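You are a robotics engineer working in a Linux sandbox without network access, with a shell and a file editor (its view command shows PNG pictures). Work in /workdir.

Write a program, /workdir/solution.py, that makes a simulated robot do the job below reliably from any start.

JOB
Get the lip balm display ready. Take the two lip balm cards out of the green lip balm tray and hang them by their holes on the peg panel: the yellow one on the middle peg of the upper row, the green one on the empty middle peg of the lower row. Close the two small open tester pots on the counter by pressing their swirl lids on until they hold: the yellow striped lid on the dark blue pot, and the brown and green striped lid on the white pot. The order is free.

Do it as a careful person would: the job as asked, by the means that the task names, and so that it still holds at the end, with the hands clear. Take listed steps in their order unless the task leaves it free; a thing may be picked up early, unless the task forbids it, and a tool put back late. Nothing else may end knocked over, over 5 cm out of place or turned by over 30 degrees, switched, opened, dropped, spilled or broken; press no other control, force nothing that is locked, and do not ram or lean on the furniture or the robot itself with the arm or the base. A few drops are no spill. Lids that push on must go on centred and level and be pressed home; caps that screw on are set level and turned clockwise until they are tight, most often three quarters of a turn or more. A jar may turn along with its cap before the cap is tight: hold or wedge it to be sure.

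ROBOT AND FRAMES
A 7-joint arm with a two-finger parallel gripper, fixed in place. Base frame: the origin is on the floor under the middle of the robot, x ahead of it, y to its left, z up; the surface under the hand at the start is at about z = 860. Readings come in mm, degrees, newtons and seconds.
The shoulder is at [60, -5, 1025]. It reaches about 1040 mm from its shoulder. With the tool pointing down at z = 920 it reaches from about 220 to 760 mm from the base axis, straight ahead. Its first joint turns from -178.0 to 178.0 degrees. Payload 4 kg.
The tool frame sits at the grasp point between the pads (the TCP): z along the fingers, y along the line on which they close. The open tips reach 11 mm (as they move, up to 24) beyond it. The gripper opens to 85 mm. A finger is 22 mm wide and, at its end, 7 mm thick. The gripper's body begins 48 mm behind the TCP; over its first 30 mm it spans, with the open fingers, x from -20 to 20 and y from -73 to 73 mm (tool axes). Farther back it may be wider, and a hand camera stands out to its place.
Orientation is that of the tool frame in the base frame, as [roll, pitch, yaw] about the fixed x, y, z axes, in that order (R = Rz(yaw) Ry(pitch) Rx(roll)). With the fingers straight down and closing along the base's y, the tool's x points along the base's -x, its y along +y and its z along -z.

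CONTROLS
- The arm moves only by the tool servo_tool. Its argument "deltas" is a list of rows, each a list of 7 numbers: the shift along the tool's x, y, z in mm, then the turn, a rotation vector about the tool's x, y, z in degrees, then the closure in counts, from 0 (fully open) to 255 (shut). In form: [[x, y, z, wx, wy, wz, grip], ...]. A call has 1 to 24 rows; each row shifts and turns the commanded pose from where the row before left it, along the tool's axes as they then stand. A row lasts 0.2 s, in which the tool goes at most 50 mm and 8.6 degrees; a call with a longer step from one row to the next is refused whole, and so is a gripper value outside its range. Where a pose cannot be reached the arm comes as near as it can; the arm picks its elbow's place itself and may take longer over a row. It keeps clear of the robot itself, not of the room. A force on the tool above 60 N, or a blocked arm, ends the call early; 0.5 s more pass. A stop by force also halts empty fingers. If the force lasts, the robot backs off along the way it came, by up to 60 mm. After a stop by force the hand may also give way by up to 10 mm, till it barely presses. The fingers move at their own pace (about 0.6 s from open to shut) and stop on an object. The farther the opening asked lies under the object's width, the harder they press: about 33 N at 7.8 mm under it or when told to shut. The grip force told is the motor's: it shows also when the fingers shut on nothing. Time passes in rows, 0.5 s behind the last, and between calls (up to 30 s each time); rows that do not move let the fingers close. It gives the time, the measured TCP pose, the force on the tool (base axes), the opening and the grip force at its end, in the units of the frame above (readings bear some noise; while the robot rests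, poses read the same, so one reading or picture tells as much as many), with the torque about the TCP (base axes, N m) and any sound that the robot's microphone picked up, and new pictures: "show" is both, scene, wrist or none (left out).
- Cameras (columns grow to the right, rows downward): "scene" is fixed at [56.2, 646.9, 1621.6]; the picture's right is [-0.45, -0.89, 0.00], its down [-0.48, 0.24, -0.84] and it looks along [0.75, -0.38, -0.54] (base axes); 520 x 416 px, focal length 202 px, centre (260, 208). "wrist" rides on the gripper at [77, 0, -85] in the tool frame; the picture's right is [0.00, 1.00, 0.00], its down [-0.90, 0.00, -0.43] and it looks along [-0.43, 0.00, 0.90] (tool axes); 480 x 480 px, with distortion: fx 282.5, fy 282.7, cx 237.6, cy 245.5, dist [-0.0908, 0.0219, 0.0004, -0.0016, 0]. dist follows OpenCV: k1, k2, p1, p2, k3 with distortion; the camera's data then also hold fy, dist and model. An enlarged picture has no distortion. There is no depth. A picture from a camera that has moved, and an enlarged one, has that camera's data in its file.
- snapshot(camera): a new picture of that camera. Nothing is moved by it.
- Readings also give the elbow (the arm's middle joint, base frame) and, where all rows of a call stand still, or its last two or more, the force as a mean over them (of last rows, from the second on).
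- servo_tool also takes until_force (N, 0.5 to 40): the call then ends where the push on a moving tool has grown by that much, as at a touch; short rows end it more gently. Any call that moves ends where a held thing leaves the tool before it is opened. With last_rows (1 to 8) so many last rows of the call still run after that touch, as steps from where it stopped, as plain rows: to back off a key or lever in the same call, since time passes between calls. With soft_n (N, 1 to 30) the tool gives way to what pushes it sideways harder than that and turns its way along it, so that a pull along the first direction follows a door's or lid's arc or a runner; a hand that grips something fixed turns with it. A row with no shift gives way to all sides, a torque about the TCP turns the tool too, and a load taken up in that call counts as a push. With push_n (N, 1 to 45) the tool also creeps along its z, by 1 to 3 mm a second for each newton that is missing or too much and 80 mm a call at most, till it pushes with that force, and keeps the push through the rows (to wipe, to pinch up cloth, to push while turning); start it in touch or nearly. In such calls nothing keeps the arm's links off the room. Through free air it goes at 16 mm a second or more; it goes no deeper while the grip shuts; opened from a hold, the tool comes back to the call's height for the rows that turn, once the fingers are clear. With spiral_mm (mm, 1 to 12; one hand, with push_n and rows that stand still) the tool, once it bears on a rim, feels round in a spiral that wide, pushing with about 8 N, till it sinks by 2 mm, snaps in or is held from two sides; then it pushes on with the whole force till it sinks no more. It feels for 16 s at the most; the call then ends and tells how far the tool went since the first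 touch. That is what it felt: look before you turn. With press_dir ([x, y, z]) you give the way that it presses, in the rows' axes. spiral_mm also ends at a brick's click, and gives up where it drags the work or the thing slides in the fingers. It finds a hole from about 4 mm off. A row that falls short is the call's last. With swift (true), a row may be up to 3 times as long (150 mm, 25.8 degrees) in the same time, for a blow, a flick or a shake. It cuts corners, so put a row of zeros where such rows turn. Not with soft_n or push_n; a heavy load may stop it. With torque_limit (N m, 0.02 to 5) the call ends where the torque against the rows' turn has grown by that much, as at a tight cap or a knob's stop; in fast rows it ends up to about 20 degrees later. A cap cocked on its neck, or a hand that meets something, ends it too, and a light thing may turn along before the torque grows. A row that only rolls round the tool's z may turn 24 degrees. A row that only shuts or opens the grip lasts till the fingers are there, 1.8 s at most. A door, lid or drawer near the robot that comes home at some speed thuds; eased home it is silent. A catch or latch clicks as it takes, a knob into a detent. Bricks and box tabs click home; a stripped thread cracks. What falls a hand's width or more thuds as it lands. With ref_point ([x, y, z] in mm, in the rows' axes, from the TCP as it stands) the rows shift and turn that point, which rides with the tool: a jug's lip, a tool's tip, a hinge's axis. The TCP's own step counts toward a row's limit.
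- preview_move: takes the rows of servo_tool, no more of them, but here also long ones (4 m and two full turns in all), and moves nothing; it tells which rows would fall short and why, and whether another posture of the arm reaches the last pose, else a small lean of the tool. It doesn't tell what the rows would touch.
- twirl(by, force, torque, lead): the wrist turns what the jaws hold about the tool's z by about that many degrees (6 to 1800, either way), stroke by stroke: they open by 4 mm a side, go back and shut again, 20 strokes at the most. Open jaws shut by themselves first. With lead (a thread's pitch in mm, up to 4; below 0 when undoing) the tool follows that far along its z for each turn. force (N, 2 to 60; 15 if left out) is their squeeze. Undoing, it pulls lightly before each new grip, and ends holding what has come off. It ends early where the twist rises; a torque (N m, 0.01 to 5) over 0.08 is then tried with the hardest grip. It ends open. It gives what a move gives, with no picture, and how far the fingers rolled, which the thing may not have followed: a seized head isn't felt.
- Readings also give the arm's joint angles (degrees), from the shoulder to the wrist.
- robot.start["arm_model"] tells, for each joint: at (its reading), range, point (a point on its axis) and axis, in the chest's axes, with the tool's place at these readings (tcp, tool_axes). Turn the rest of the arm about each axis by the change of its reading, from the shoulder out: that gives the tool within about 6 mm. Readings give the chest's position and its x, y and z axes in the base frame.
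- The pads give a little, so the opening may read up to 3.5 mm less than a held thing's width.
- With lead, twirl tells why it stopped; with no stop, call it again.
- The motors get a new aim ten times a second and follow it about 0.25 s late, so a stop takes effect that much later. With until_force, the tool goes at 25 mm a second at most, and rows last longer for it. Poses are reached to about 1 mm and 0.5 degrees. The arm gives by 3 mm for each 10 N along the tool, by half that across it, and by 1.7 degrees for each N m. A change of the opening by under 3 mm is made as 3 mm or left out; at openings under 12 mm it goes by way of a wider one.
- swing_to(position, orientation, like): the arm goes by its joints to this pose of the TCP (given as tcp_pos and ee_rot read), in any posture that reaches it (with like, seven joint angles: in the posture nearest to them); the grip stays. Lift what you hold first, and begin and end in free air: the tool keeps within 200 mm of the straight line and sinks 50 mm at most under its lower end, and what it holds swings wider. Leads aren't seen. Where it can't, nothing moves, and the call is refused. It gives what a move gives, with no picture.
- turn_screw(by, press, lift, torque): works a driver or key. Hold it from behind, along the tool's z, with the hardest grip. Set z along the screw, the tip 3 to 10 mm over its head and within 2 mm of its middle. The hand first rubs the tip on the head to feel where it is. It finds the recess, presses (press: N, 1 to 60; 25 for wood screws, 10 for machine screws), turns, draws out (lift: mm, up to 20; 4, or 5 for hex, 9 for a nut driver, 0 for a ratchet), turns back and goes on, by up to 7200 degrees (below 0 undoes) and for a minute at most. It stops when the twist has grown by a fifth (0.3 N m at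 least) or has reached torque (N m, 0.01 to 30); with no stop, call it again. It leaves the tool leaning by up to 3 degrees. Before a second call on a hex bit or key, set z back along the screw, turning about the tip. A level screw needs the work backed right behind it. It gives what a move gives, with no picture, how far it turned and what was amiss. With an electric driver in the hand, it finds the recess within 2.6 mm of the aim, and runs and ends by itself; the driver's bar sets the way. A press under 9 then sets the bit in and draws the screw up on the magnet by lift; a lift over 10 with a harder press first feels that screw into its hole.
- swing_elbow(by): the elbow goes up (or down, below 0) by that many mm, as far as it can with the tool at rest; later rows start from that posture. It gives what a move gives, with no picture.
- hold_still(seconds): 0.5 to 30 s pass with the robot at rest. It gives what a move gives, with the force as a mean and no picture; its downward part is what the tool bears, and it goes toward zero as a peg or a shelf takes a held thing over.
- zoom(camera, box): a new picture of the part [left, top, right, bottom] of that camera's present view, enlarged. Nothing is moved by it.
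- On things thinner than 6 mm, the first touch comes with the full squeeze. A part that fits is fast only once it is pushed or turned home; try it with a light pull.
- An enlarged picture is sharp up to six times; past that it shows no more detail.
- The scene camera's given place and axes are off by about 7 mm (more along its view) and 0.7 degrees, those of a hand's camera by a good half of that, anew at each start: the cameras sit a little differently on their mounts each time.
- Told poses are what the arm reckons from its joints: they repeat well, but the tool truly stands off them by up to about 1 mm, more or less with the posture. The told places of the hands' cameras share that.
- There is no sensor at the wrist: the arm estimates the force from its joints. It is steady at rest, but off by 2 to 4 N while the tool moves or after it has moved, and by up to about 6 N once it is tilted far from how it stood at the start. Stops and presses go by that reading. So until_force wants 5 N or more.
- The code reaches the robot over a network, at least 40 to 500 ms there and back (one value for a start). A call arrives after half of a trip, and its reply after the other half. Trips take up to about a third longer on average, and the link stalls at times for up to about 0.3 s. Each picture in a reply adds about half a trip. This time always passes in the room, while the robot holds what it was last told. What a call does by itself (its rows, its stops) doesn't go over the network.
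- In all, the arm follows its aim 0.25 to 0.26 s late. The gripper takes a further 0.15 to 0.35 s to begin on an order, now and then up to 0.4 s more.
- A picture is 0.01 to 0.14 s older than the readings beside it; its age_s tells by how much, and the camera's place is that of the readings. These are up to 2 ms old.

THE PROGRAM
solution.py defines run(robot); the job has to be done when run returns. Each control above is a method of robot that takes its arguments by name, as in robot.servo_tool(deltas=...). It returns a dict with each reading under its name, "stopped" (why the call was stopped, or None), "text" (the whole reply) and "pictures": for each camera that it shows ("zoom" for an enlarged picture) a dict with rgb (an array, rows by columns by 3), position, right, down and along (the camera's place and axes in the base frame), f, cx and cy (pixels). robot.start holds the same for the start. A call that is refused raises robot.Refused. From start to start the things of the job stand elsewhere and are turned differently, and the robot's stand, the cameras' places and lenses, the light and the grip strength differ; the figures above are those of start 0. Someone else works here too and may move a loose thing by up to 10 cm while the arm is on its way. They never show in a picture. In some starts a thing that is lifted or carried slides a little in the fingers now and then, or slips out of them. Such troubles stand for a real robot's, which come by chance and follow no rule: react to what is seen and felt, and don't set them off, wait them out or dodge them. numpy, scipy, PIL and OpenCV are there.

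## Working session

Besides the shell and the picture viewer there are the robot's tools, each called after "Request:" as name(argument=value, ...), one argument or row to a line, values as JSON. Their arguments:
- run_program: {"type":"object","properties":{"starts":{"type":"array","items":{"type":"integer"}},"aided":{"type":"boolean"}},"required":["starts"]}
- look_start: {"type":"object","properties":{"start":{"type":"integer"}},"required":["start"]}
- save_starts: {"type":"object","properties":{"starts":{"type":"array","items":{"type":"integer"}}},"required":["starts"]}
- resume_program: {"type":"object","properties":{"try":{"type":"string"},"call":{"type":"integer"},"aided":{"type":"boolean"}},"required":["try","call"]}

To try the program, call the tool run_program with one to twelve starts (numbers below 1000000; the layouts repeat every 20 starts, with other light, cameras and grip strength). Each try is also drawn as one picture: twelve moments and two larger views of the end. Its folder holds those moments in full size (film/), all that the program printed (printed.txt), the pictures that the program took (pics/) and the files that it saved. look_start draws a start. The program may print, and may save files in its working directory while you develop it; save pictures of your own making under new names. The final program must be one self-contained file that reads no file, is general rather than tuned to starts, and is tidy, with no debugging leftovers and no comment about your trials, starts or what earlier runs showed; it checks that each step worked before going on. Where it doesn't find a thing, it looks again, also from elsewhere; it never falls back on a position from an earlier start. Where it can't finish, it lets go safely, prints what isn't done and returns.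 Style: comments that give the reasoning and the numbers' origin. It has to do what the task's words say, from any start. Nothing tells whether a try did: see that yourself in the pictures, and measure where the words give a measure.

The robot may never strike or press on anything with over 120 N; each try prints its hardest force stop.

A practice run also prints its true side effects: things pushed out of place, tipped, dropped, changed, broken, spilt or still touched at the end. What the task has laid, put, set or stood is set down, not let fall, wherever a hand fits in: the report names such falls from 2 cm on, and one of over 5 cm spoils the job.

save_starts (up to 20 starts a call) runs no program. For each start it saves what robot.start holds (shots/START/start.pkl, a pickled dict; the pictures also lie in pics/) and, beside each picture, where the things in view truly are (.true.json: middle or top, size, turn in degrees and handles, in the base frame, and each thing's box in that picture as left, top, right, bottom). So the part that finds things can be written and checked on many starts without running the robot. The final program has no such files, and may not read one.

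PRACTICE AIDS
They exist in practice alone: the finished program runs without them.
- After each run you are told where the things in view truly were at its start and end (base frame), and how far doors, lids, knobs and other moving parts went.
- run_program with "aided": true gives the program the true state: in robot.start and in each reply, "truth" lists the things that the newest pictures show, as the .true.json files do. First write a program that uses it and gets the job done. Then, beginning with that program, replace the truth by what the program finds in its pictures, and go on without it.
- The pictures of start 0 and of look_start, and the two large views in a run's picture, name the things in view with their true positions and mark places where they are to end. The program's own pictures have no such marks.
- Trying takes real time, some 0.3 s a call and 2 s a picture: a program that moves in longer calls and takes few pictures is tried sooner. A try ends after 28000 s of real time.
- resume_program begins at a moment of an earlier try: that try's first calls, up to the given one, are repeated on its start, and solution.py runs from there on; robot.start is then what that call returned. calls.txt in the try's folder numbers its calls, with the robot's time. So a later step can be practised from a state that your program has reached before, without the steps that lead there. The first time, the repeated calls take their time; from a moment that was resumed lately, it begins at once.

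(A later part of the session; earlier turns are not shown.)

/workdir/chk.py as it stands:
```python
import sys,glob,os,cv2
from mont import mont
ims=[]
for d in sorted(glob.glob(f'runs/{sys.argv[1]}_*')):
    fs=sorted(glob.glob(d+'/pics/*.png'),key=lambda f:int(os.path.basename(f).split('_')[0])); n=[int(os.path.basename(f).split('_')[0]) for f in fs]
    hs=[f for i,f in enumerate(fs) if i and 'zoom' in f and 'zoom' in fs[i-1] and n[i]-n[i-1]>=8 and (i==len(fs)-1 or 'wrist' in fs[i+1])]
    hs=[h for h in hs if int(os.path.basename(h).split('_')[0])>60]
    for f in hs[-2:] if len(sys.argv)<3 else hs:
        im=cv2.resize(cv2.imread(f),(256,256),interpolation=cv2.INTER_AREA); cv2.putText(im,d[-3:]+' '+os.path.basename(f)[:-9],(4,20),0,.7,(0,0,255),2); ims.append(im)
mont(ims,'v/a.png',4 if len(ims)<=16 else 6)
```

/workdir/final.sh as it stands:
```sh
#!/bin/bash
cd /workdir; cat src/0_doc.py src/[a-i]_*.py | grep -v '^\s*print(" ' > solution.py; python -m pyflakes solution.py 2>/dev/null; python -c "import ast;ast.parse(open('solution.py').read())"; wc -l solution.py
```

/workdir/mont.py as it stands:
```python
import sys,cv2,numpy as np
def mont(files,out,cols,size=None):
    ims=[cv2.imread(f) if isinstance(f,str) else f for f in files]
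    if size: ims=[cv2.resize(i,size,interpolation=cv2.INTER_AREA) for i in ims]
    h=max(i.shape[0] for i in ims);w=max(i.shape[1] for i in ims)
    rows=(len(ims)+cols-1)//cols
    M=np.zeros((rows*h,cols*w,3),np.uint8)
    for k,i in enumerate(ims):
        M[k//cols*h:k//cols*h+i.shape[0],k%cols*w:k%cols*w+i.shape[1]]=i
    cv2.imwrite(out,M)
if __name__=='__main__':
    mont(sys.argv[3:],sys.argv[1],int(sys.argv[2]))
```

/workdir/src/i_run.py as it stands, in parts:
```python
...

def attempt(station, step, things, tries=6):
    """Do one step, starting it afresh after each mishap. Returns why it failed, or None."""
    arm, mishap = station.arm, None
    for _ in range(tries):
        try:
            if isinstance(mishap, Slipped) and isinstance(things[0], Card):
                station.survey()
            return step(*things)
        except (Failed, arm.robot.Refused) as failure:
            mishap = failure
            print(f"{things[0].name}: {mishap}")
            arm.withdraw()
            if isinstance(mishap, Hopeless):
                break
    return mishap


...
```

View /workdir/v/a.png

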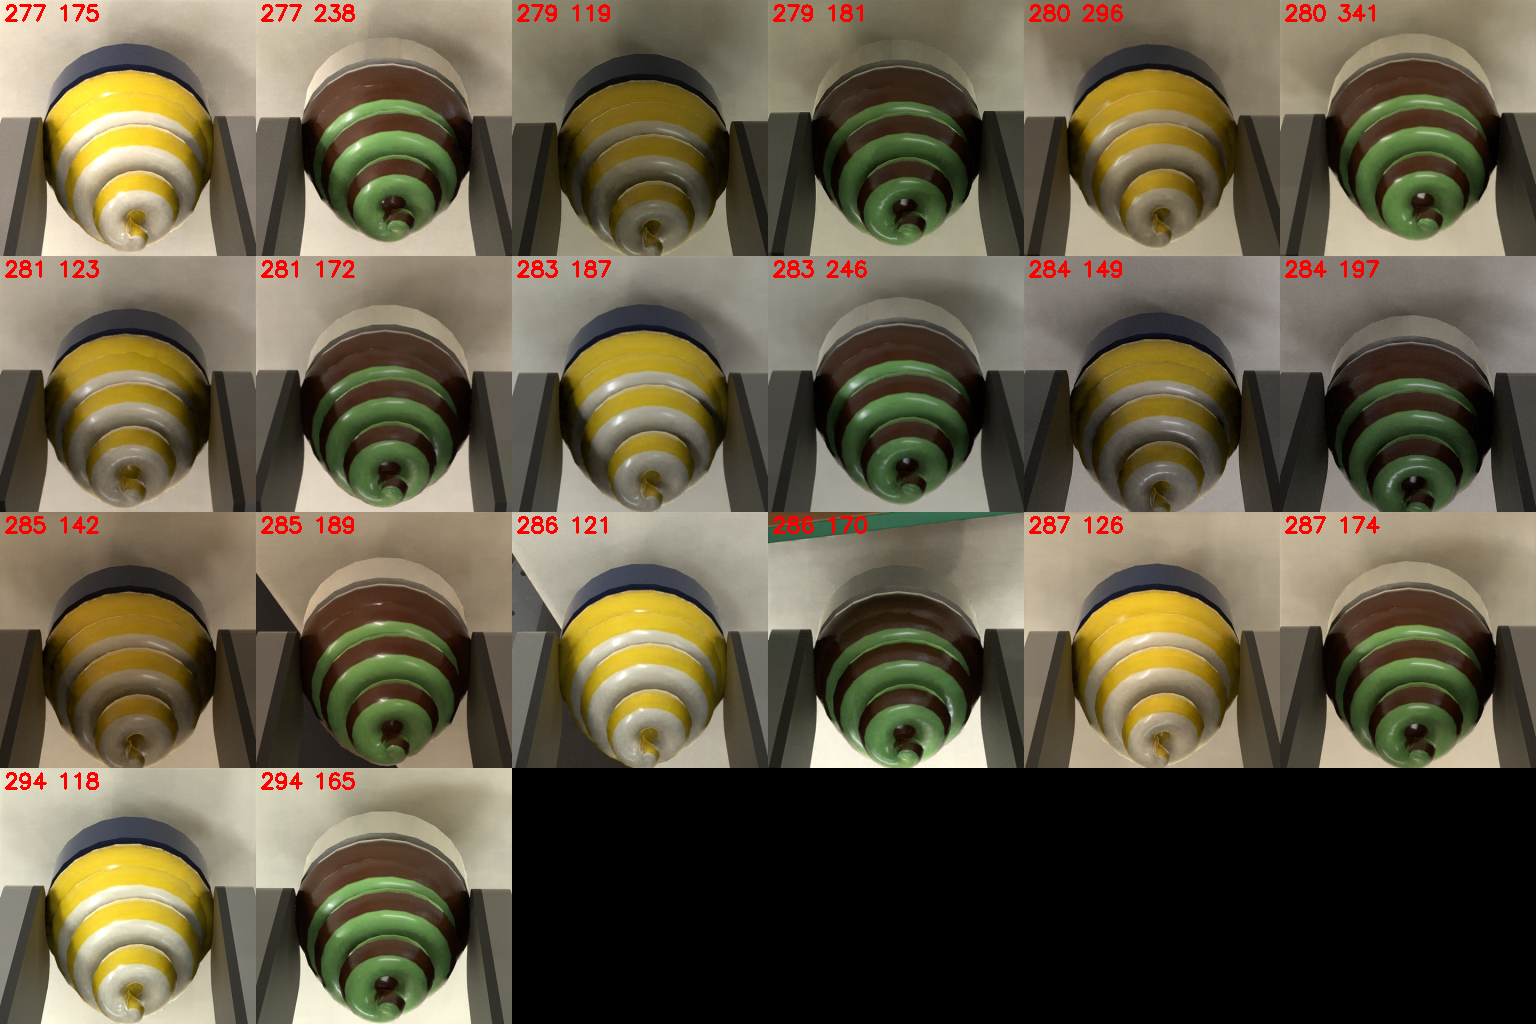

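View /workdir/runs/086_start280/film.png

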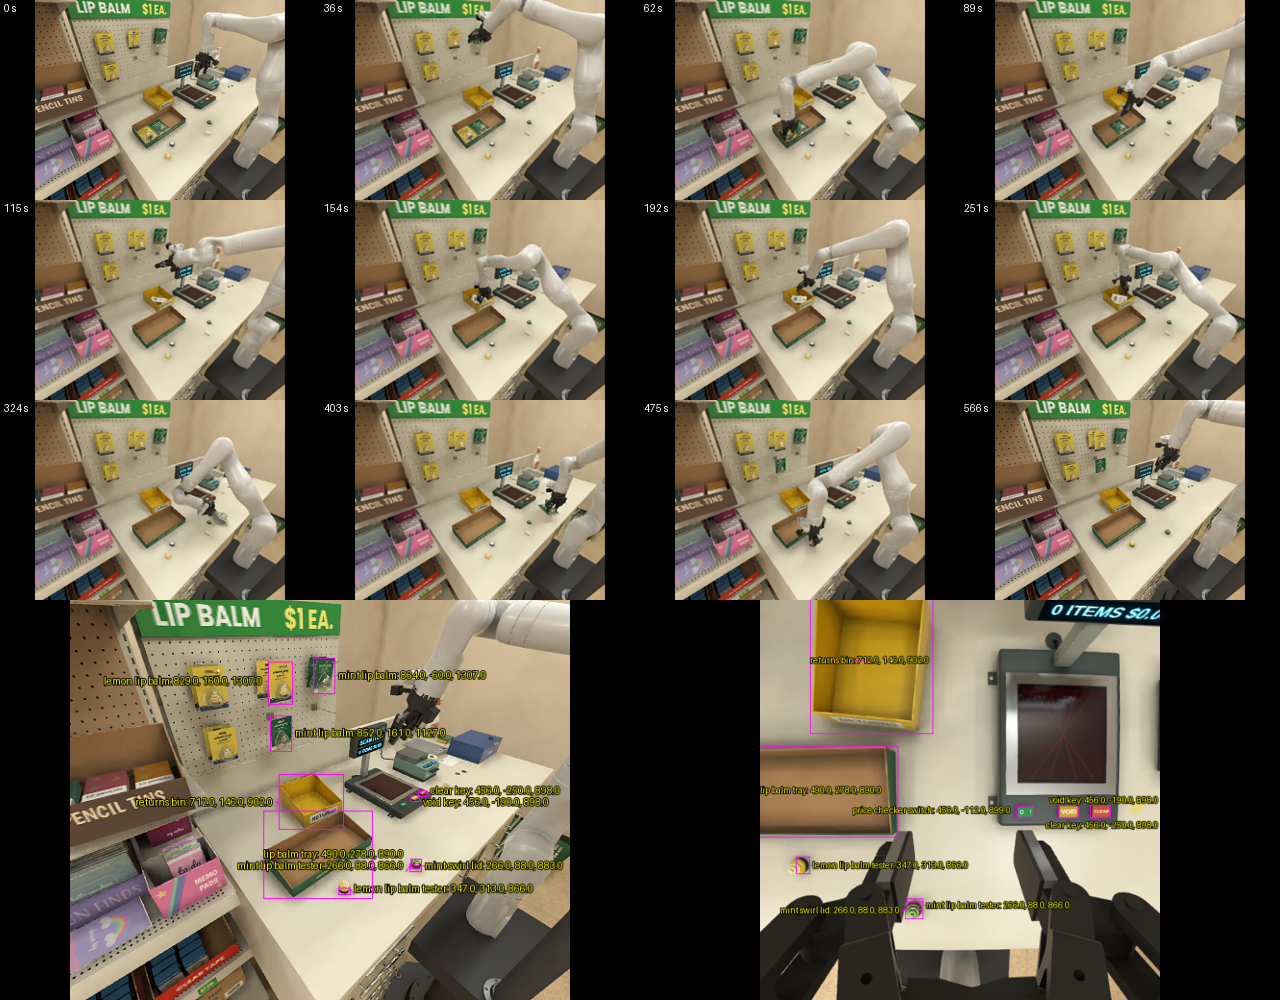

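```bash
cd /workdir && sed -i 's/def attempt(station, step, things, tries=6):/def attempt(station, step, things, tries=9):/' src/i_run.py && ./final.sh && diff solution.py old/final_085.py; python - <<'E'
import ast,dis,builtins,types,re
src=open('solution.py').read(); code=compile(src,'solution.py','exec'); ns={}; exec(code,ns)
def walk(c):
    yield c
    for k in c.co_consts:
        if isinstance(k,types.CodeType): yield from walk(k)
used={i.argval for c in walk(code) for i in dis.get_instructions(c) if i.opname=='LOAD_GLOBAL'}
print('undefined:',[n for n in used if n not in ns and not hasattr(builtins,n)])
once=lambda n:len(re.findall(r'\b'+re.escape(n)+r'\b',src))<2
print('unused globals:',[n for n in ns if not n.startswith('__') and once(n)])
tree=ast.parse(src)
defs={n.name for n in ast.walk(tree) if isinstance(n,ast.FunctionDef)}
print('unused methods:',[n for n in defs if not n.startswith('__') and once(n)])
stored={n.attr for n in ast.walk(tree) if isinstance(n,ast.Attribute) and isinstance(n.ctx,ast.Store)}|defs|{n.id for n in ast.walk(tree) if isinstance(n,ast.Name) and isinstance(n.ctx,ast.Store)}
own={n.attr for n in ast.walk(tree) if isinstance(n,ast.Attribute) and ast.unparse(n.value) in ('self','arm','station','self.arm','self.station')}
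print('unknown attributes:',own-stored)
E
cp solution.py old/final_087.py; md5sum solution.py
```

```text
1653 solution.py
1610c1610
< def attempt(station, step, things, tries=9):
---
> def attempt(station, step, things, tries=6):
undefined: []
unused globals: ['run']
unused methods: ['run']
unknown attributes: {'R'}
6148747bb066af89dae7b4a5de5584fe  solution.py
```

Request:
run_program(
  starts=[288,289,290,291,292,293,296,300,302,318],
)

```text
start 288: the program ran to its end; ended at 224 s after 152 calls; force stops 0; side effects: none; picture: runs/087_start288/film.png
truly, at the start (base frame, mm): lemon lip balm middle [641.0, -52.0, 880.0], turned -134.0 degrees; upper middle peg top [762.0, -465.0, 1360.0], turned -135.0 degrees; mint lip balm middle [569.0, -124.0, 880.0], turned -134.0 degrees; lower middle peg top [746.0, -449.0, 1180.0], turned -135.0 degrees; lemon lip balm tester middle [485.0, -31.0, 866.0], turned 176.0 degrees; mint lip balm tester middle [404.0, -120.0, 866.0], turned 96.0 degrees; lemon swirl lid middle [523.0, 85.0, 873.0], turned -135.0 degrees; mint swirl lid middle [255.0, -184.0, 873.0], turned -135.0 degrees; lip balm tray middle [566.0, -127.0, 890.0], turned -135.0 degrees
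truly, at the end (base frame, mm): lemon lip balm middle [738.0, -442.0, 1307.0], turned -135.0 degrees; upper middle peg top [762.0, -465.0, 1360.0], turned -135.0 degrees; mint lip balm middle [736.0, -439.0, 1127.0], turned -136.0 degrees; lower middle peg top [746.0, -449.0, 1180.0], turned -135.0 degrees; mint lip balm tester middle [406.0, -120.0, 866.0], turned 96.0 degrees; lemon swirl lid middle [484.0, -31.0, 883.0], turned -179.0 degrees; mint swirl lid middle [406.0, -120.0, 883.0], turned -126.0 degrees; lip balm tray middle [566.0, -127.0, 890.0], turned -135.0 degrees
truly, parts that move: price checker switch turns from -12 (shut) to 12 (open) degrees: 12 at the start, 12 to 12 on the way, 12 at the end; void key slides from 0 (shut) to 3 (open) mm: -0 at the start, -0 to -0 on the way, -0 at the end; clear key slides from 0 (shut) to 3 (open) mm: -0 at the start, -0 to -0 on the way, -0 at the end
Done: hang the yellow card.
Done: hang the green card.
Done: close the dark blue pot.
Done: close the white pot.

start 289: the program ran to its end; ended at 351 s after 179 calls; force stops 0; side effects: none; picture: runs/087_start289/film.png
truly, at the start (base frame, mm): lemon lip balm middle [428.0, 337.0, 880.0], turned -89.0 degrees; upper middle peg top [868.0, 160.0, 1360.0], turned -90.0 degrees; mint lip balm middle [428.0, 235.0, 880.0], turned -89.0 degrees; lower middle peg top [845.0, 160.0, 1180.0], turned -90.0 degrees; lemon lip balm tester middle [195.0, 351.0, 866.0], turned -13.0 degrees; mint lip balm tester middle [313.0, 115.0, 866.0], turned 26.0 degrees; price checker switch middle [456.0, -112.0, 899.0], turned to 12.0 degrees (shut -12.0, open 12.0); mint swirl lid middle [310.0, 0.0, 873.0], turned -90.0 degrees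; void key middle [456.0, -190.0, 898.0], slid to -0.0 (shut 0.0, open 3.0); clear key middle [456.0, -250.0, 898.0], slid to -0.0 (shut 0.0, open 3.0); lip balm tray middle [428.0, 230.0, 890.0], turned -90.0 degrees; returns bin middle [658.0, 60.0, 902.0], turned -90.0 degrees
truly, at the end (base frame, mm): lemon lip balm middle [833.0, 160.0, 1307.0], turned -87.0 degrees; upper middle peg top [868.0, 160.0, 1360.0], turned -90.0 degrees; mint lip balm middle [831.0, 161.0, 1127.0], turned -90.0 degrees; lower middle peg top [845.0, 160.0, 1180.0], turned -90.0 degrees; mint lip balm tester middle [314.0, 115.0, 866.0], turned 25.0 degrees; price checker switch middle [456.0, -112.0, 899.0], turned to 12.0 degrees (shut -12.0, open 12.0); void key middle [456.0, -190.0, 898.0], slid to -0.0 (shut 0.0, open 3.0); mint swirl lid middle [314.0, 115.0, 883.0], turned -84.0 degrees; returns bin middle [658.0, 60.0, 902.0], turned -90.0 degrees; clear key middle [456.0, -250.0, 898.0], slid to -0.0 (shut 0.0, open 3.0); lip balm tray middle [428.0, 230.0, 890.0], turned -90.0 degrees; mint lip balm middle [864.0, -60.0, 1307.0], turned -90.0 degrees
truly, parts that move: price checker switch turns from -12 (shut) to 12 (open) degrees: 12 at the start, 12 to 12 on the way, 12 at the end; void key slides from 0 (shut) to 3 (open) mm: -0 at the start, -0 to -0 on the way, -0 at the end; clear key slides from 0 (shut) to 3 (open) mm: -0 at the start, -0 to -0 on the way, -0 at the end; label printer lid turns from 0 (shut) to 110 (open) degrees: -0 at the start, -0 to -0 on the way, -0 at the end; print key slides from 0 (shut) to 3 (open) mm: -0 at the start, -0 to -0 on the way, -0 at the end; top stock chest drawer slides from 0 (shut) to 615 (open) mm: 0 at the start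, 0 to 0 on the way, 0 at the end; second stock chest drawer slides from 0 (shut) to 615 (open) mm: 0 at the start, 0 to 0 on the way, 0 at the end; third stock chest drawer slides from 0 (shut) to 615 (open) mm: 0 at the start, 0 to 0 on the way, 0 at the end
Done: hang the yellow card.
Done: hang the green card.
yellow lid: the lid slid in the fingers
Done: close the dark blue pot.
Done: close the white pot.

start 290: the program ran to its end; ended at 245 s after 152 calls; force stops 0; side effects: none; picture: runs/087_start290/film.png
truly, at the start (base frame, mm): lemon lip balm middle [434.0, 337.0, 880.0], turned -89.0 degrees; upper middle peg top [868.0, 160.0, 1360.0], turned -90.0 degrees; mint lip balm middle [434.0, 235.0, 880.0], turned -89.0 degrees; lower middle peg top [845.0, 160.0, 1180.0], turned -90.0 degrees; mint lip balm tester middle [220.0, 167.0, 866.0], turned -5.0 degrees; price checker switch middle [456.0, -112.0, 899.0], turned to 12.0 degrees (shut -12.0, open 12.0); mint swirl lid middle [310.0, 0.0, 873.0], turned -90.0 degrees; void key middle [456.0, -190.0, 898.0], slid to -0.0 (shut 0.0, open 3.0); clear key middle [456.0, -250.0, 898.0], slid to -0.0 (shut 0.0, open 3.0); lip balm tray middle [434.0, 230.0, 890.0], turned -90.0 degrees; returns bin middle [664.0, 60.0, 902.0], turned -90.0 degrees
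truly, at the end (base frame, mm): lemon lip balm middle [829.0, 160.0, 1307.0], turned -91.0 degrees; upper middle peg top [868.0, 160.0, 1360.0], turned -90.0 degrees; mint lip balm middle [834.0, 160.0, 1127.0], turned -90.0 degrees; lower middle peg top [845.0, 160.0, 1180.0], turned -90.0 degrees; mint lip balm tester middle [220.0, 168.0, 866.0], turned -5.0 degrees; price checker switch middle [456.0, -112.0, 899.0], turned to 12.0 degrees (shut -12.0, open 12.0); void key middle [456.0, -190.0, 898.0], slid to -0.0 (shut 0.0, open 3.0); returns bin middle [664.0, 60.0, 902.0], turned -90.0 degrees; clear key middle [456.0, -250.0, 898.0], slid to -0.0 (shut 0.0, open 3.0); lip balm tray middle [434.0, 230.0, 890.0], turned -90.0 degrees; mint lip balm middle [864.0, -60.0, 1307.0], turned -90.0 degrees; mint swirl lid middle [220.0, 168.0, 883.0], turned -44.0 degrees
truly, parts that move: price checker switch turns from -12 (shut) to 12 (open) degrees: 12 at the start, 12 to 12 on the way, 12 at the end; void key slides from 0 (shut) to 3 (open) mm: -0 at the start, -0 to -0 on the way, -0 at the end; clear key slides from 0 (shut) to 3 (open) mm: -0 at the start, -0 to -0 on the way, -0 at the end; print key slides from 0 (shut) to 3 (open) mm: -0 at the start, -0 to -0 on the way, -0 at the end; label printer lid turns from 0 (shut) to 110 (open) degrees: -0 at the start, -0 to -0 on the way, -0 at the end; top stock chest drawer slides from 0 (shut) to 615 (open) mm: 0 at the start, 0 to 0 on the way, 0 at the end; second stock chest drawer slides from 0 (shut) to 615 (open) mm: 0 at the start, 0 to 0 on the way, 0 at the end; third stock chest drawer slides from 0 (shut) to 615 (open) mm: 0 at the start, 0 to 0 on the way, 0 at the end
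Done: hang the yellow card.
Done: hang the green card.
Done: close the dark blue pot.
Done: close the white pot.

start 291: the program ran to its end; ended at 283 s after 155 calls; force stops 0; side effects: none; picture: runs/087_start291/film.png
truly, at the start (base frame, mm): lemon lip balm middle [527.0, 387.0, 880.0], turned -89.0 degrees; upper middle peg top [868.0, 210.0, 1360.0], turned -90.0 degrees; mint lip balm middle [527.0, 285.0, 880.0], turned -89.0 degrees; lower middle peg top [845.0, 210.0, 1180.0], turned -90.0 degrees; lemon lip balm tester middle [383.0, 398.0, 866.0], turned 70.0 degrees; mint lip balm tester middle [399.0, 114.0, 866.0], turned 42.0 degrees; price checker switch middle [456.0, -62.0, 899.0], turned to 12.0 degrees (shut -12.0, open 12.0); void key middle [456.0, -140.0, 898.0], slid to -0.0 (shut 0.0, open 3.0); mint swirl lid middle [310.0, 50.0, 873.0], turned -90.0 degrees; clear key middle [456.0, -200.0, 898.0], slid to -0.0 (shut 0.0, open 3.0); lip balm tray middle [527.0, 280.0, 890.0], turned -90.0 degrees
truly, at the end (base frame, mm): lemon lip balm middle [833.0, 210.0, 1307.0], turned -92.0 degrees; upper middle peg top [868.0, 210.0, 1360.0], turned -90.0 degrees; mint lip balm middle [838.0, 210.0, 1127.0], turned -91.0 degrees; lower middle peg top [845.0, 210.0, 1180.0], turned -90.0 degrees; lemon lip balm tester middle [384.0, 397.0, 866.0], turned 70.0 degrees; mint lip balm tester middle [399.0, 114.0, 866.0], turned 42.0 degrees; price checker switch middle [456.0, -62.0, 899.0], turned to 12.0 degrees (shut -12.0, open 12.0); void key middle [456.0, -140.0, 898.0], slid to -0.0 (shut 0.0, open 3.0); mint swirl lid middle [399.0, 114.0, 883.0], turned -84.0 degrees; clear key middle [456.0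, -200.0, 898.0], slid to -0.0 (shut 0.0, open 3.0); mint lip balm middle [864.0, -10.0, 1307.0], turned -90.0 degrees; lip balm tray middle [527.0, 280.0, 890.0], turned -90.0 degrees
truly, parts that move: price checker switch turns from -12 (shut) to 12 (open) degrees: 12 at the start, 12 to 12 on the way, 12 at the end; void key slides from 0 (shut) to 3 (open) mm: -0 at the start, -0 to -0 on the way, -0 at the end; clear key slides from 0 (shut) to 3 (open) mm: -0 at the start, -0 to -0 on the way, -0 at the end; label printer lid turns from 0 (shut) to 110 (open) degrees: -0 at the start, -0 to -0 on the way, -0 at the end; print key slides from 0 (shut) to 3 (open) mm: -0 at the start, -0 to -0 on the way, -0 at the end; top stock chest drawer slides from 0 (shut) to 615 (open) mm: 0 at the start, 0 to 0 on the way, 0 at the end; second stock chest drawer slides from 0 (shut) to 615 (open) mm: 0 at the start, 0 to 0 on the way, 0 at the end; left counter cupboard door turns from 0 (shut) to 108 (open) degrees: 0 at the start, 0 to 0 on the way, 0 at the end
Done: hang the yellow card.
Done: hang the green card.
Done: close the dark blue pot.
Done: close the white pot.

start 292: the program ran to its end; ended at 342 s after 205 calls; force stops 0; side effects: none; picture: runs/087_start292/film.png
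truly, at the start (base frame, mm): lemon lip balm middle [549.0, -72.0, 880.0], turned -134.0 degrees; upper middle peg top [727.0, -501.0, 1360.0], turned -135.0 degrees; mint lip balm middle [477.0, -144.0, 880.0], turned -134.0 degrees; lower middle peg top [711.0, -484.0, 1180.0], turned -135.0 degrees; lemon lip balm tester middle [320.0, -3.0, 866.0], turned 19.0 degrees; mint lip balm tester middle [294.0, -71.0, 866.0], turned 55.0 degrees; lemon swirl lid middle [488.0, 49.0, 873.0], turned -135.0 degrees; lip balm tray middle [473.0, -148.0, 890.0], turned -135.0 degrees; mint swirl lid middle [219.0, -219.0, 873.0], turned -135.0 degrees
truly, at the end (base frame, mm): lemon lip balm middle [703.0, -477.0, 1307.0], turned -133.0 degrees; upper middle peg top [727.0, -501.0, 1360.0], turned -135.0 degrees; mint lip balm middle [702.0, -475.0, 1127.0], turned -135.0 degrees; lower middle peg top [711.0, -484.0, 1180.0], turned -135.0 degrees; lemon lip balm tester middle [320.0, -4.0, 866.0], turned 19.0 degrees; mint lip balm tester middle [294.0, -71.0, 866.0], turned 55.0 degrees; lemon swirl lid middle [320.0, -4.0, 883.0], turned -136.0 degrees; lip balm tray middle [473.0, -148.0, 890.0], turned -135.0 degrees; mint swirl lid middle [294.0, -71.0, 883.0], turned -52.0 degrees
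truly, parts that move: price checker switch turns from -12 (shut) to 12 (open) degrees: 12 at the start, 12 to 12 on the way, 12 at the end; void key slides from 0 (shut) to 3 (open) mm: -0 at the start, -0 to -0 on the way, -0 at the end; top stock chest drawer slides from 0 (shut) to 615 (open) mm: 0 at the start, 0 to 0 on the way, 0 at the end; second stock chest drawer slides from 0 (shut) to 615 (open) mm: 0 at the start, 0 to 0 on the way, 0 at the end; clear key slides from 0 (shut) to 3 (open) mm: -0 at the start, -0 to -0 on the way, -0 at the end; third stock chest drawer slides from 0 (shut) to 615 (open) mm: 0 at the start, 0 to 0 on the way, 0 at the end; left counter cupboard door turns from 0 (shut) to 108 (open) degrees: 0 at the start, 0 to 0 on the way, 0 at the end
yellow card: it slipped out of the fingers
yellow card: it slipped out of the fingers
Done: hang the yellow card.
Done: hang the green card.
Done: close the dark blue pot.
Done: close the white pot.

start 293: the program ran to its end; ended at 260 s after 147 calls; force stops 0; side effects: none; picture: runs/087_start293/film.png
truly, at the start (base frame, mm): lemon lip balm middle [578.0, 287.0, 880.0], turned -89.0 degrees; upper middle peg top [868.0, 110.0, 1360.0], turned -90.0 degrees; mint lip balm middle [578.0, 185.0, 880.0], turned -89.0 degrees; lower middle peg top [845.0, 110.0, 1180.0], turned -90.0 degrees; lemon lip balm tester middle [200.0, 211.0, 866.0], turned -123.0 degrees; mint lip balm tester middle [216.0, 9.0, 866.0], turned 40.0 degrees; price checker switch middle [456.0, -162.0, 899.0], turned to 12.0 degrees (shut -12.0, open 12.0); void key middle [456.0, -240.0, 898.0], slid to -0.0 (shut 0.0, open 3.0); clear key middle [456.0, -300.0, 898.0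], slid to -0.0 (shut 0.0, open 3.0); mint swirl lid middle [310.0, -50.0, 873.0], turned -90.0 degrees; lip balm tray middle [578.0, 180.0, 890.0], turned -90.0 degrees; mint lip balm middle [864.0, -110.0, 1307.0], turned -90.0 degrees; returns bin middle [808.0, 10.0, 902.0], turned -90.0 degrees
truly, at the end (base frame, mm): lemon lip balm middle [830.0, 110.0, 1307.0], turned -90.0 degrees; upper middle peg top [868.0, 110.0, 1360.0], turned -90.0 degrees; mint lip balm middle [836.0, 109.0, 1127.0], turned -90.0 degrees; lower middle peg top [845.0, 110.0, 1180.0], turned -90.0 degrees; mint lip balm tester middle [218.0, 8.0, 866.0], turned 40.0 degrees; price checker switch middle [456.0, -162.0, 899.0], turned to 12.0 degrees (shut -12.0, open 12.0); void key middle [456.0, -240.0, 898.0], slid to -0.0 (shut 0.0, open 3.0); lip balm tray middle [578.0, 180.0, 890.0], turned -90.0 degrees; mint swirl lid middle [218.0, 8.0, 883.0], turned -79.0 degrees; clear key middle [456.0, -300.0, 898.0], slid to -0.0 (shut 0.0, open 3.0); mint lip balm middle [864.0, -110.0, 1307.0], turned -90.0 degrees
truly, parts that move: price checker switch turns from -12 (shut) to 12 (open) degrees: 12 at the start, 12 to 12 on the way, 12 at the end; void key slides from 0 (shut) to 3 (open) mm: -0 at the start, -0 to -0 on the way, -0 at the end; clear key slides from 0 (shut) to 3 (open) mm: -0 at the start, -0 to -0 on the way, -0 at the end
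Done: hang the yellow card.
Done: hang the green card.
Done: close the dark blue pot.
Done: close the white pot.

start 296: the program ran to its end; ended at 373 s after 183 calls; force stops 0; side effects: none; picture: runs/087_start296/film.png
truly, at the start (base frame, mm): lemon lip balm middle [567.0, 337.0, 880.0], turned -89.0 degrees; upper middle peg top [918.0, 160.0, 1360.0], turned -90.0 degrees; mint lip balm middle [567.0, 235.0, 880.0], turned -89.0 degrees; lower middle peg top [895.0, 160.0, 1180.0], turned -90.0 degrees; lemon lip balm tester middle [434.0, 253.0, 866.0], turned -163.0 degrees; mint lip balm tester middle [395.0, 64.0, 866.0], turned -61.0 degrees; price checker switch middle [506.0, -112.0, 899.0], turned to 12.0 degrees (shut -12.0, open 12.0); void key middle [506.0, -190.0, 898.0], slid to -0.0 (shut 0.0, open 3.0); clear key middle [506.0, -250.0, 898.0], slid to -0.0 (shut 0.0, open 3.0); mint swirl lid middle [360.0, 0.0, 873.0], turned -90.0 degrees; lip balm tray middle [567.0, 230.0, 890.0], turned -90.0 degrees; returns bin middle [797.0, 60.0, 902.0], turned -90.0 degrees
truly, at the end (base frame, mm): lemon lip balm middle [881.0, 160.0, 1307.0], turned -91.0 degrees; upper middle peg top [918.0, 160.0, 1360.0], turned -90.0 degrees; mint lip balm middle [881.0, 160.0, 1127.0], turned -92.0 degrees; lower middle peg top [895.0, 160.0, 1180.0], turned -90.0 degrees; lemon lip balm tester middle [434.0, 252.0, 866.0], turned -163.0 degrees; mint lip balm tester middle [396.0, 64.0, 866.0], turned -61.0 degrees; price checker switch middle [506.0, -112.0, 899.0], turned to 12.0 degrees (shut -12.0, open 12.0); mint swirl lid middle [396.0, 64.0, 883.0], turned -64.0 degrees; void key middle [506.0, -190.0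, 898.0], slid to -0.0 (shut 0.0, open 3.0); clear key middle [506.0, -250.0, 898.0], slid to -0.0 (shut 0.0, open 3.0); lemon swirl lid middle [434.0, 252.0, 883.0], turned -107.0 degrees; lip balm tray middle [566.0, 230.0, 890.0], turned -90.0 degrees
truly, parts that move: price checker switch turns from -12 (shut) to 12 (open) degrees: 12 at the start, 12 to 12 on the way, 12 at the end; void key slides from 0 (shut) to 3 (open) mm: -0 at the start, -0 to -0 on the way, -0 at the end; clear key slides from 0 (shut) to 3 (open) mm: -0 at the start, -0 to -0 on the way, -0 at the end; print key slides from 0 (shut) to 3 (open) mm: -0 at the start, -0 to -0 on the way, -0 at the end; top stock chest drawer slides from 0 (shut) to 615 (open) mm: 0 at the start, 0 to 0 on the way, 0 at the end; second stock chest drawer slides from 0 (shut) to 615 (open) mm: 0 at the start, 0 to 0 on the way, 0 at the end; third stock chest drawer slides from 0 (shut) to 615 (open) mm: 0 at the start, 0 to 0 on the way, 0 at the end; left counter cupboard door turns from 0 (shut) to 108 (open) degrees: 0 at the start, 0 to 0 on the way, 0 at the end
yellow card: it slipped out of the fingers
Done: hang the yellow card.
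green card: it was not where it had been seen
Done: hang the green card.
Done: close the dark blue pot.
Done: close the white pot.

start 300: the program ran to its end; ended at 229 s after 158 calls; force stops 1, the hardest at 60 N; side effects: none; picture: runs/087_start300/film.png
truly, at the start (base frame, mm): lemon lip balm middle [490.0, 385.0, 880.0], turned -89.0 degrees; upper middle peg top [868.0, 160.0, 1360.0], turned -90.0 degrees; mint lip balm middle [490.0, 283.0, 880.0], turned -89.0 degrees; lower middle peg top [845.0, 160.0, 1180.0], turned -90.0 degrees; lemon lip balm tester middle [348.0, 312.0, 866.0], turned -24.0 degrees; mint lip balm tester middle [265.0, 88.0, 866.0], turned -31.0 degrees; price checker switch middle [456.0, -112.0, 899.0], turned to 12.0 degrees (shut -12.0, open 12.0); void key middle [456.0, -190.0, 898.0], slid to -0.0 (shut 0.0, open 3.0); clear key middle [456.0, -250.0, 898.0], slid to -0.0 (shut 0.0, open 3.0); mint swirl lid middle [310.0, 0.0, 873.0], turned -90.0 degrees; returns bin middle [720.0, 108.0, 902.0], turned -90.0 degrees; mint lip balm middle [864.0, -60.0, 1307.0], turned -90.0 degrees; label printer lid middle [648.0, -450.0, 950.0], turned to -0.0 degrees (shut 0.0, open 110.0); lip balm tray middle [490.0, 278.0, 890.0], turned -90.0 degrees
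truly, at the end (base frame, mm): lemon lip balm middle [832.0, 160.0, 1307.0], turned -91.0 degrees; upper middle peg top [868.0, 160.0, 1360.0], turned -90.0 degrees; mint lip balm middle [832.0, 160.0, 1127.0], turned -91.0 degrees; lower middle peg top [845.0, 160.0, 1180.0], turned -90.0 degrees; lemon lip balm tester middle [347.0, 313.0, 866.0], turned -24.0 degrees; mint lip balm tester middle [266.0, 90.0, 866.0], turned -18.0 degrees; price checker switch middle [456.0, -112.0, 899.0], turned to 12.0 degrees (shut -12.0, open 12.0); void key middle [456.0, -190.0, 898.0], slid to -0.0 (shut 0.0, open 3.0); mint swirl lid middle [266.0, 90.0, 883.0], turned -67.0 degrees; clear key middle [456.0, -250.0, 898.0], slid to -0.0 (shut 0.0, open 3.0); mint lip balm middle [864.0, -60.0, 1307.0], turned -90.0 degrees; returns bin middle [720.0, 108.0, 902.0], turned -90.0 degrees; lip balm tray middle [490.0, 278.0, 890.0], turned -90.0 degrees
truly, parts that move: price checker switch turns from -12 (shut) to 12 (open) degrees: 12 at the start, 12 to 12 on the way, 12 at the end; void key slides from 0 (shut) to 3 (open) mm: -0 at the start, -0 to -0 on the way, -0 at the end; clear key slides from 0 (shut) to 3 (open) mm: -0 at the start, -0 to -0 on the way, -0 at the end; label printer lid turns from 0 (shut) to 110 (open) degrees: -0 at the start, -0 to -0 on the way, -0 at the end; print key slides from 0 (shut) to 3 (open) mm: -0 at the start, -0 to -0 on the way, -0 at the end; second stock chest drawer slides from 0 (shut) to 615 (open) mm: 0 at the start, 0 to 0 on the way, 0 at the end
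Done: hang the yellow card.
Done: hang the green card.
Done: close the dark blue pot.
Done: close the white pot.

start 302: the program ran to its end; ended at 252 s after 151 calls; force stops 0; side effects: none; picture: runs/087_start302/film.png
truly, at the start (base frame, mm): lemon lip balm middle [635.0, -158.0, 880.0], turned -134.0 degrees; upper middle peg top [727.0, -501.0, 1360.0], turned -135.0 degrees; mint lip balm middle [563.0, -231.0, 880.0], turned -134.0 degrees; lower middle peg top [711.0, -484.0, 1180.0], turned -135.0 degrees; lemon lip balm tester middle [343.0, -37.0, 866.0], turned -135.0 degrees; mint lip balm tester middle [404.0, -175.0, 866.0], turned 22.0 degrees; lemon swirl lid middle [488.0, 49.0, 873.0], turned -135.0 degrees; mint swirl lid middle [219.0, -219.0, 873.0], turned -135.0 degrees; lip balm tray middle [559.0, -234.0, 890.0], turned -135.0 degrees
truly, at the end (base frame, mm): lemon lip balm middle [703.0, -476.0, 1307.0], turned -135.0 degrees; upper middle peg top [727.0, -501.0, 1360.0], turned -135.0 degrees; mint lip balm middle [701.0, -475.0, 1127.0], turned -136.0 degrees; lower middle peg top [711.0, -484.0, 1180.0], turned -135.0 degrees; lemon lip balm tester middle [342.0, -37.0, 866.0], turned -133.0 degrees; mint lip balm tester middle [404.0, -176.0, 866.0], turned 22.0 degrees; lemon swirl lid middle [342.0, -37.0, 883.0], turned -145.0 degrees; mint swirl lid middle [404.0, -176.0, 883.0], turned -108.0 degrees; lip balm tray middle [559.0, -234.0, 890.0], turned -135.0 degrees; sealed pencil tin middle [882.0, -4.0, 1185.0], turned -141.0 degrees
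truly, parts that move: price checker switch turns from -12 (shut) to 12 (open) degrees: 12 at the start, 12 to 12 on the way, 12 at the end; void key slides from 0 (shut) to 3 (open) mm: -0 at the start, -0 to -0 on the way, -0 at the end; top stock chest drawer slides from 0 (shut) to 615 (open) mm: 0 at the start, 0 to 0 on the way, 0 at the end; second stock chest drawer slides from 0 (shut) to 615 (open) mm: 0 at the start, 0 to 0 on the way, 0 at the end; left counter cupboard door turns from 0 (shut) to 108 (open) degrees: 0 at the start, 0 to 0 on the way, 0 at the end
Done: hang the yellow card.
Done: hang the green card.
Done: close the dark blue pot.
Done: close the white pot.

start 318: the program ran to its end; ended at 275 s after 158 calls; force stops 0; side effects: none; picture: runs/087_start318/film.png
truly, at the start (base frame, mm): lemon lip balm middle [649.0, 387.0, 880.0], turned -89.0 degrees; upper middle peg top [918.0, 210.0, 1360.0], turned -90.0 degrees; mint lip balm middle [649.0, 285.0, 880.0], turned -89.0 degrees; lower middle peg top [895.0, 210.0, 1180.0], turned -90.0 degrees; lemon lip balm tester middle [466.0, 361.0, 866.0], turned 179.0 degrees; mint lip balm tester middle [426.0, 95.0, 866.0], turned 44.0 degrees; price checker switch middle [506.0, -62.0, 899.0], turned to 12.0 degrees (shut -12.0, open 12.0); mint swirl lid middle [360.0, 50.0, 873.0], turned -90.0 degrees; void key middle [506.0, -140.0, 898.0], slid to -0.0 (shut 0.0, open 3.0); clear key middle [506.0, -200.0, 898.0], slid to -0.0 (shut 0.0, open 3.0)
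truly, at the end (base frame, mm): lemon lip balm middle [884.0, 210.0, 1307.0], turned -89.0 degrees; upper middle peg top [918.0, 210.0, 1360.0], turned -90.0 degrees; mint lip balm middle [889.0, 210.0, 1127.0], turned -88.0 degrees; lower middle peg top [895.0, 210.0, 1180.0], turned -90.0 degrees; lemon lip balm tester middle [466.0, 361.0, 866.0], turned 179.0 degrees; mint lip balm tester middle [426.0, 95.0, 866.0], turned 44.0 degrees; price checker switch middle [506.0, -62.0, 899.0], turned to 12.0 degrees (shut -12.0, open 12.0); void key middle [506.0, -140.0, 898.0], slid to -0.0 (shut 0.0, open 3.0); mint swirl lid middle [426.0, 95.0, 883.0], turned -85.0 degrees; clear key middle [506.0, -200.0, 898.0], slid to -0.0 (shut 0.0, open 3.0)
truly, parts that move: price checker switch turns from -12 (shut) to 12 (open) degrees: 12 at the start, 12 to 12 on the way, 12 at the end; void key slides from 0 (shut) to 3 (open) mm: -0 at the start, -0 to -0 on the way, -0 at the end; clear key slides from 0 (shut) to 3 (open) mm: -0 at the start, -0 to -0 on the way, -0 at the end; print key slides from 0 (shut) to 3 (open) mm: -0 at the start, -0 to -0 on the way, -0 at the end
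Done: hang the yellow card.
Done: hang the green card.
Done: close the dark blue pot.
Done: close the white pot.
```

```bash
cd /workdir && python chk.py 087 all; python - <<'E'
import cv2
im=cv2.imread('v/a.png'); cv2.imwrite('v/a.png',cv2.resize(im,None,fx=.7,fy=.7,interpolation=cv2.INTER_AREA))
E
grep -vE "^[0-9]+ [0-9.]+ s [a-z_]+$" runs/087_start300/calls.txt; tail -42 runs/087_start300/calls.txt | awk '{printf "%s:%s:%s ", $1,$2,substr($4,1,5)}'; echo; md5sum solution.py runs/087_start300/solution.py
```

```text
117:182.2:servo 118:182.2:zoom 119:184.6:servo 120:184.7:zoom 121:186.6:servo 122:186.6:zoom 123:187.6:servo 124:189.4:servo 125:189.4:zoom 126:190.5:servo 127:191.4:servo 128:192.4:servo 129:193.7:servo 130:193.7:zoom 131:194.7:servo 132:195.7:servo 133:196.7:servo 134:198.4:servo 135:199.7:servo 136:201.2:servo 137:202.5:servo 138:203.6:servo 139:204.8:servo 140:204.8:zoom 141:206.2:servo 142:207.7:servo 143:208.7:servo 144:209.6:servo 145:210.6:servo 146:211.6:servo 147:212.9:servo 148:214.8:servo 149:216.5:servo 150:217.4:servo 151:217.5:zoom 152:219.6:servo 153:221.1:servo 154:222.4:servo 155:223.7:servo 156:224.9:servo 157:226.0:servo 158:228.6:servo 
6148747bb066af89dae7b4a5de5584fe  solution.py
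6148747bb066af89dae7b4a5de5584fe  runs/087_start300/solution.py
```

View /workdir/v/a.png

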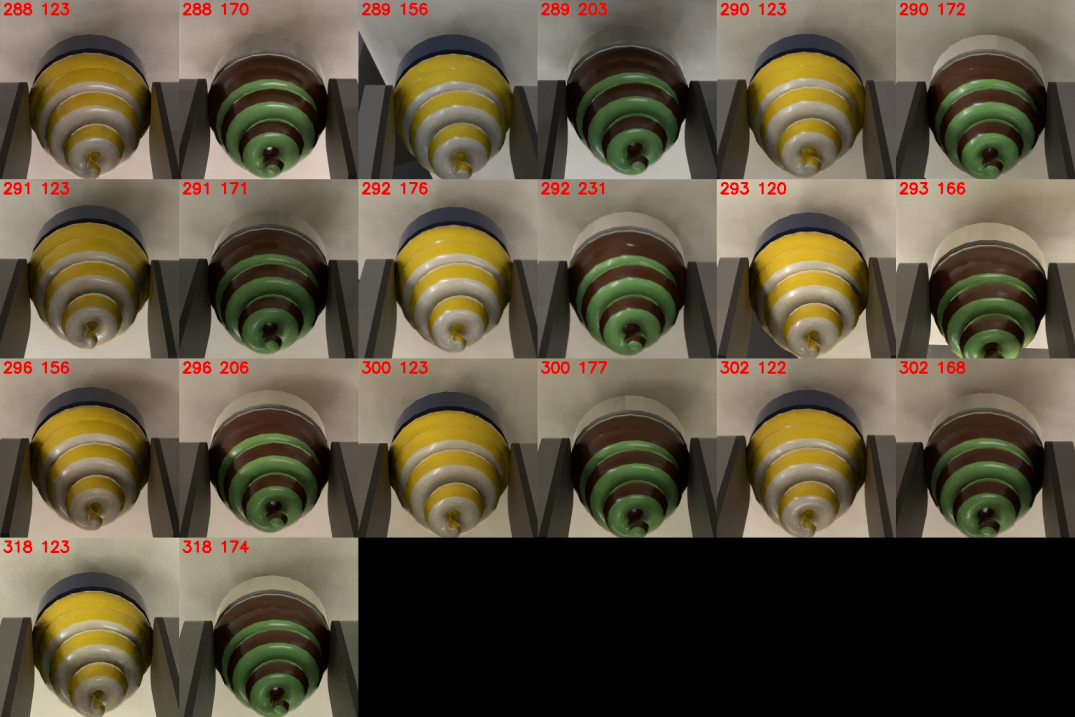

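```bash
cd /workdir && cmp solution.py old/final_087.py && cat > solution.py <<'E'
def run(robot):
    s = robot.start
    print({k: s.get(k) for k in ("time_s", "tcp_pos", "ft_force", "grip_width", "stopped", "heard")})
E
```

```text
(no output)
```

Request:
resume_program(
  try="087_start300",
  call=134,
)

```text
start 300: the program ran to its end; ended at 198 s after 0 calls; force stops 1, the hardest at 60 N; side effects: tester/cap is still touched; picture: runs/088_start300/film.png
truly, at the start (base frame, mm): lemon lip balm middle [490.0, 385.0, 880.0], turned -89.0 degrees; upper middle peg top [868.0, 160.0, 1360.0], turned -90.0 degrees; mint lip balm middle [490.0, 283.0, 880.0], turned -89.0 degrees; lower middle peg top [845.0, 160.0, 1180.0], turned -90.0 degrees; lemon lip balm tester middle [348.0, 312.0, 866.0], turned -24.0 degrees; mint lip balm tester middle [265.0, 88.0, 866.0], turned -31.0 degrees; price checker switch middle [456.0, -112.0, 899.0], turned to 12.0 degrees (shut -12.0, open 12.0); void key middle [456.0, -190.0, 898.0], slid to -0.0 (shut 0.0, open 3.0); clear key middle [456.0, -250.0, 898.0], slid to -0.0 (shut 0.0, open 3.0); mint swirl lid middle [310.0, 0.0, 873.0], turned -90.0 degrees; returns bin middle [720.0, 108.0, 902.0], turned -90.0 degrees; mint lip balm middle [864.0, -60.0, 1307.0], turned -90.0 degrees; label printer lid middle [648.0, -450.0, 950.0], turned to -0.0 degrees (shut 0.0, open 110.0); lip balm tray middle [490.0, 278.0, 890.0], turned -90.0 degrees
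truly, at the end (base frame, mm): lemon lip balm middle [832.0, 160.0, 1307.0], turned -91.0 degrees; upper middle peg top [868.0, 160.0, 1360.0], turned -90.0 degrees; mint lip balm middle [832.0, 160.0, 1127.0], turned -91.0 degrees; lower middle peg top [845.0, 160.0, 1180.0], turned -90.0 degrees; mint lip balm tester middle [267.0, 90.0, 866.0], turned -19.0 degrees; mint swirl lid middle [267.0, 90.0, 884.0], turned -67.0 degrees; lemon swirl lid middle [347.0, 313.0, 883.0], turned -70.0 degrees; lip balm tray middle [490.0, 278.0, 890.0], turned -90.0 degrees; second stock chest drawer middle [494.0, 290.0, 608.0], slid to 0.0 (shut 0.0, open 615.0)
truly, parts that move: price checker switch turns from -12 (shut) to 12 (open) degrees: 12 at the start, 12 to 12 on the way, 12 at the end; void key slides from 0 (shut) to 3 (open) mm: -0 at the start, -0 to -0 on the way, -0 at the end; clear key slides from 0 (shut) to 3 (open) mm: -0 at the start, -0 to -0 on the way, -0 at the end; label printer lid turns from 0 (shut) to 110 (open) degrees: -0 at the start, -0 to -0 on the way, -0 at the end; second stock chest drawer slides from 0 (shut) to 615 (open) mm: 0 at the start, 0 to 0 on the way, 0 at the end
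{'time_s': 198.4, 'tcp_pos': [266.3, 89.9, 896.9], 'ft_force': [0.9, 0.8, 1.2], 'grip_width': 32.5, 'stopped': "stopped in row 6: the force on the tool changed by as much as was asked; the commanded pose now lies on the row's line, as far along as the tool got", 'heard': None}
```

```bash
cd /workdir && cp old/final_087.py solution.py && md5sum solution.py
```

```text
6148747bb066af89dae7b4a5de5584fe  solution.py
```

```bash
cd /workdir && cat > solution.py <<'E'
def run(robot):
    s = robot.start
    print({k: s.get(k) for k in ("time_s", "tcp_pos", "ft_force", "grip_width", "stopped", "heard")})
E
```

```text
(no output)
```

Request:
resume_program(
  try="087_start300",
  call=124,
)

```text
start 300: the program ran to its end; ended at 189 s after 0 calls; force stops 0; side effects: tester/cap is still touched; picture: runs/089_start300/film.png
truly, at the start (base frame, mm): lemon lip balm middle [490.0, 385.0, 880.0], turned -89.0 degrees; upper middle peg top [868.0, 160.0, 1360.0], turned -90.0 degrees; mint lip balm middle [490.0, 283.0, 880.0], turned -89.0 degrees; lower middle peg top [845.0, 160.0, 1180.0], turned -90.0 degrees; lemon lip balm tester middle [348.0, 312.0, 866.0], turned -24.0 degrees; mint lip balm tester middle [265.0, 88.0, 866.0], turned -31.0 degrees; price checker switch middle [456.0, -112.0, 899.0], turned to 12.0 degrees (shut -12.0, open 12.0); void key middle [456.0, -190.0, 898.0], slid to -0.0 (shut 0.0, open 3.0); clear key middle [456.0, -250.0, 898.0], slid to -0.0 (shut 0.0, open 3.0); mint swirl lid middle [310.0, 0.0, 873.0], turned -90.0 degrees; returns bin middle [720.0, 108.0, 902.0], turned -90.0 degrees; mint lip balm middle [864.0, -60.0, 1307.0], turned -90.0 degrees; label printer lid middle [648.0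, -450.0, 950.0], turned to -0.0 degrees (shut 0.0, open 110.0); lip balm tray middle [490.0, 278.0, 890.0], turned -90.0 degrees
truly, at the end (base frame, mm): lemon lip balm middle [832.0, 160.0, 1307.0], turned -91.0 degrees; upper middle peg top [868.0, 160.0, 1360.0], turned -90.0 degrees; mint lip balm middle [832.0, 160.0, 1127.0], turned -91.0 degrees; lower middle peg top [845.0, 160.0, 1180.0], turned -90.0 degrees; mint lip balm tester middle [265.0, 88.0, 866.0], turned -31.0 degrees; mint swirl lid middle [265.0, 88.0, 891.0], turned -67.0 degrees; lemon swirl lid middle [347.0, 313.0, 883.0], turned -70.0 degrees; lip balm tray middle [490.0, 278.0, 890.0], turned -90.0 degrees; second stock chest drawer middle [494.0, 290.0, 608.0], slid to 0.0 (shut 0.0, open 615.0)
truly, parts that move: price checker switch turns from -12 (shut) to 12 (open) degrees: 12 at the start, 12 to 12 on the way, 12 at the end; void key slides from 0 (shut) to 3 (open) mm: -0 at the start, -0 to -0 on the way, -0 at the end; clear key slides from 0 (shut) to 3 (open) mm: -0 at the start, -0 to -0 on the way, -0 at the end; label printer lid turns from 0 (shut) to 110 (open) degrees: -0 at the start, -0 to -0 on the way, -0 at the end; second stock chest drawer slides from 0 (shut) to 615 (open) mm: 0 at the start, 0 to 0 on the way, 0 at the end
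{'time_s': 189.4, 'tcp_pos': [264.0, 87.5, 904.0], 'ft_force': [0.9, 0.3, 0.2], 'grip_width': 32.5, 'stopped': None, 'heard': None}
```

```bash
cd /workdir && cp old/final_087.py solution.py && md5sum solution.py
```

```text
6148747bb066af89dae7b4a5de5584fe  solution.py
```

```bash
cd /workdir && cat > solution.py <<'E'
def run(robot):
    s = robot.start
    print({k: s.get(k) for k in ("time_s", "tcp_pos", "ft_force", "grip_width", "stopped", "heard")})
E
```

```text
(no output)
```

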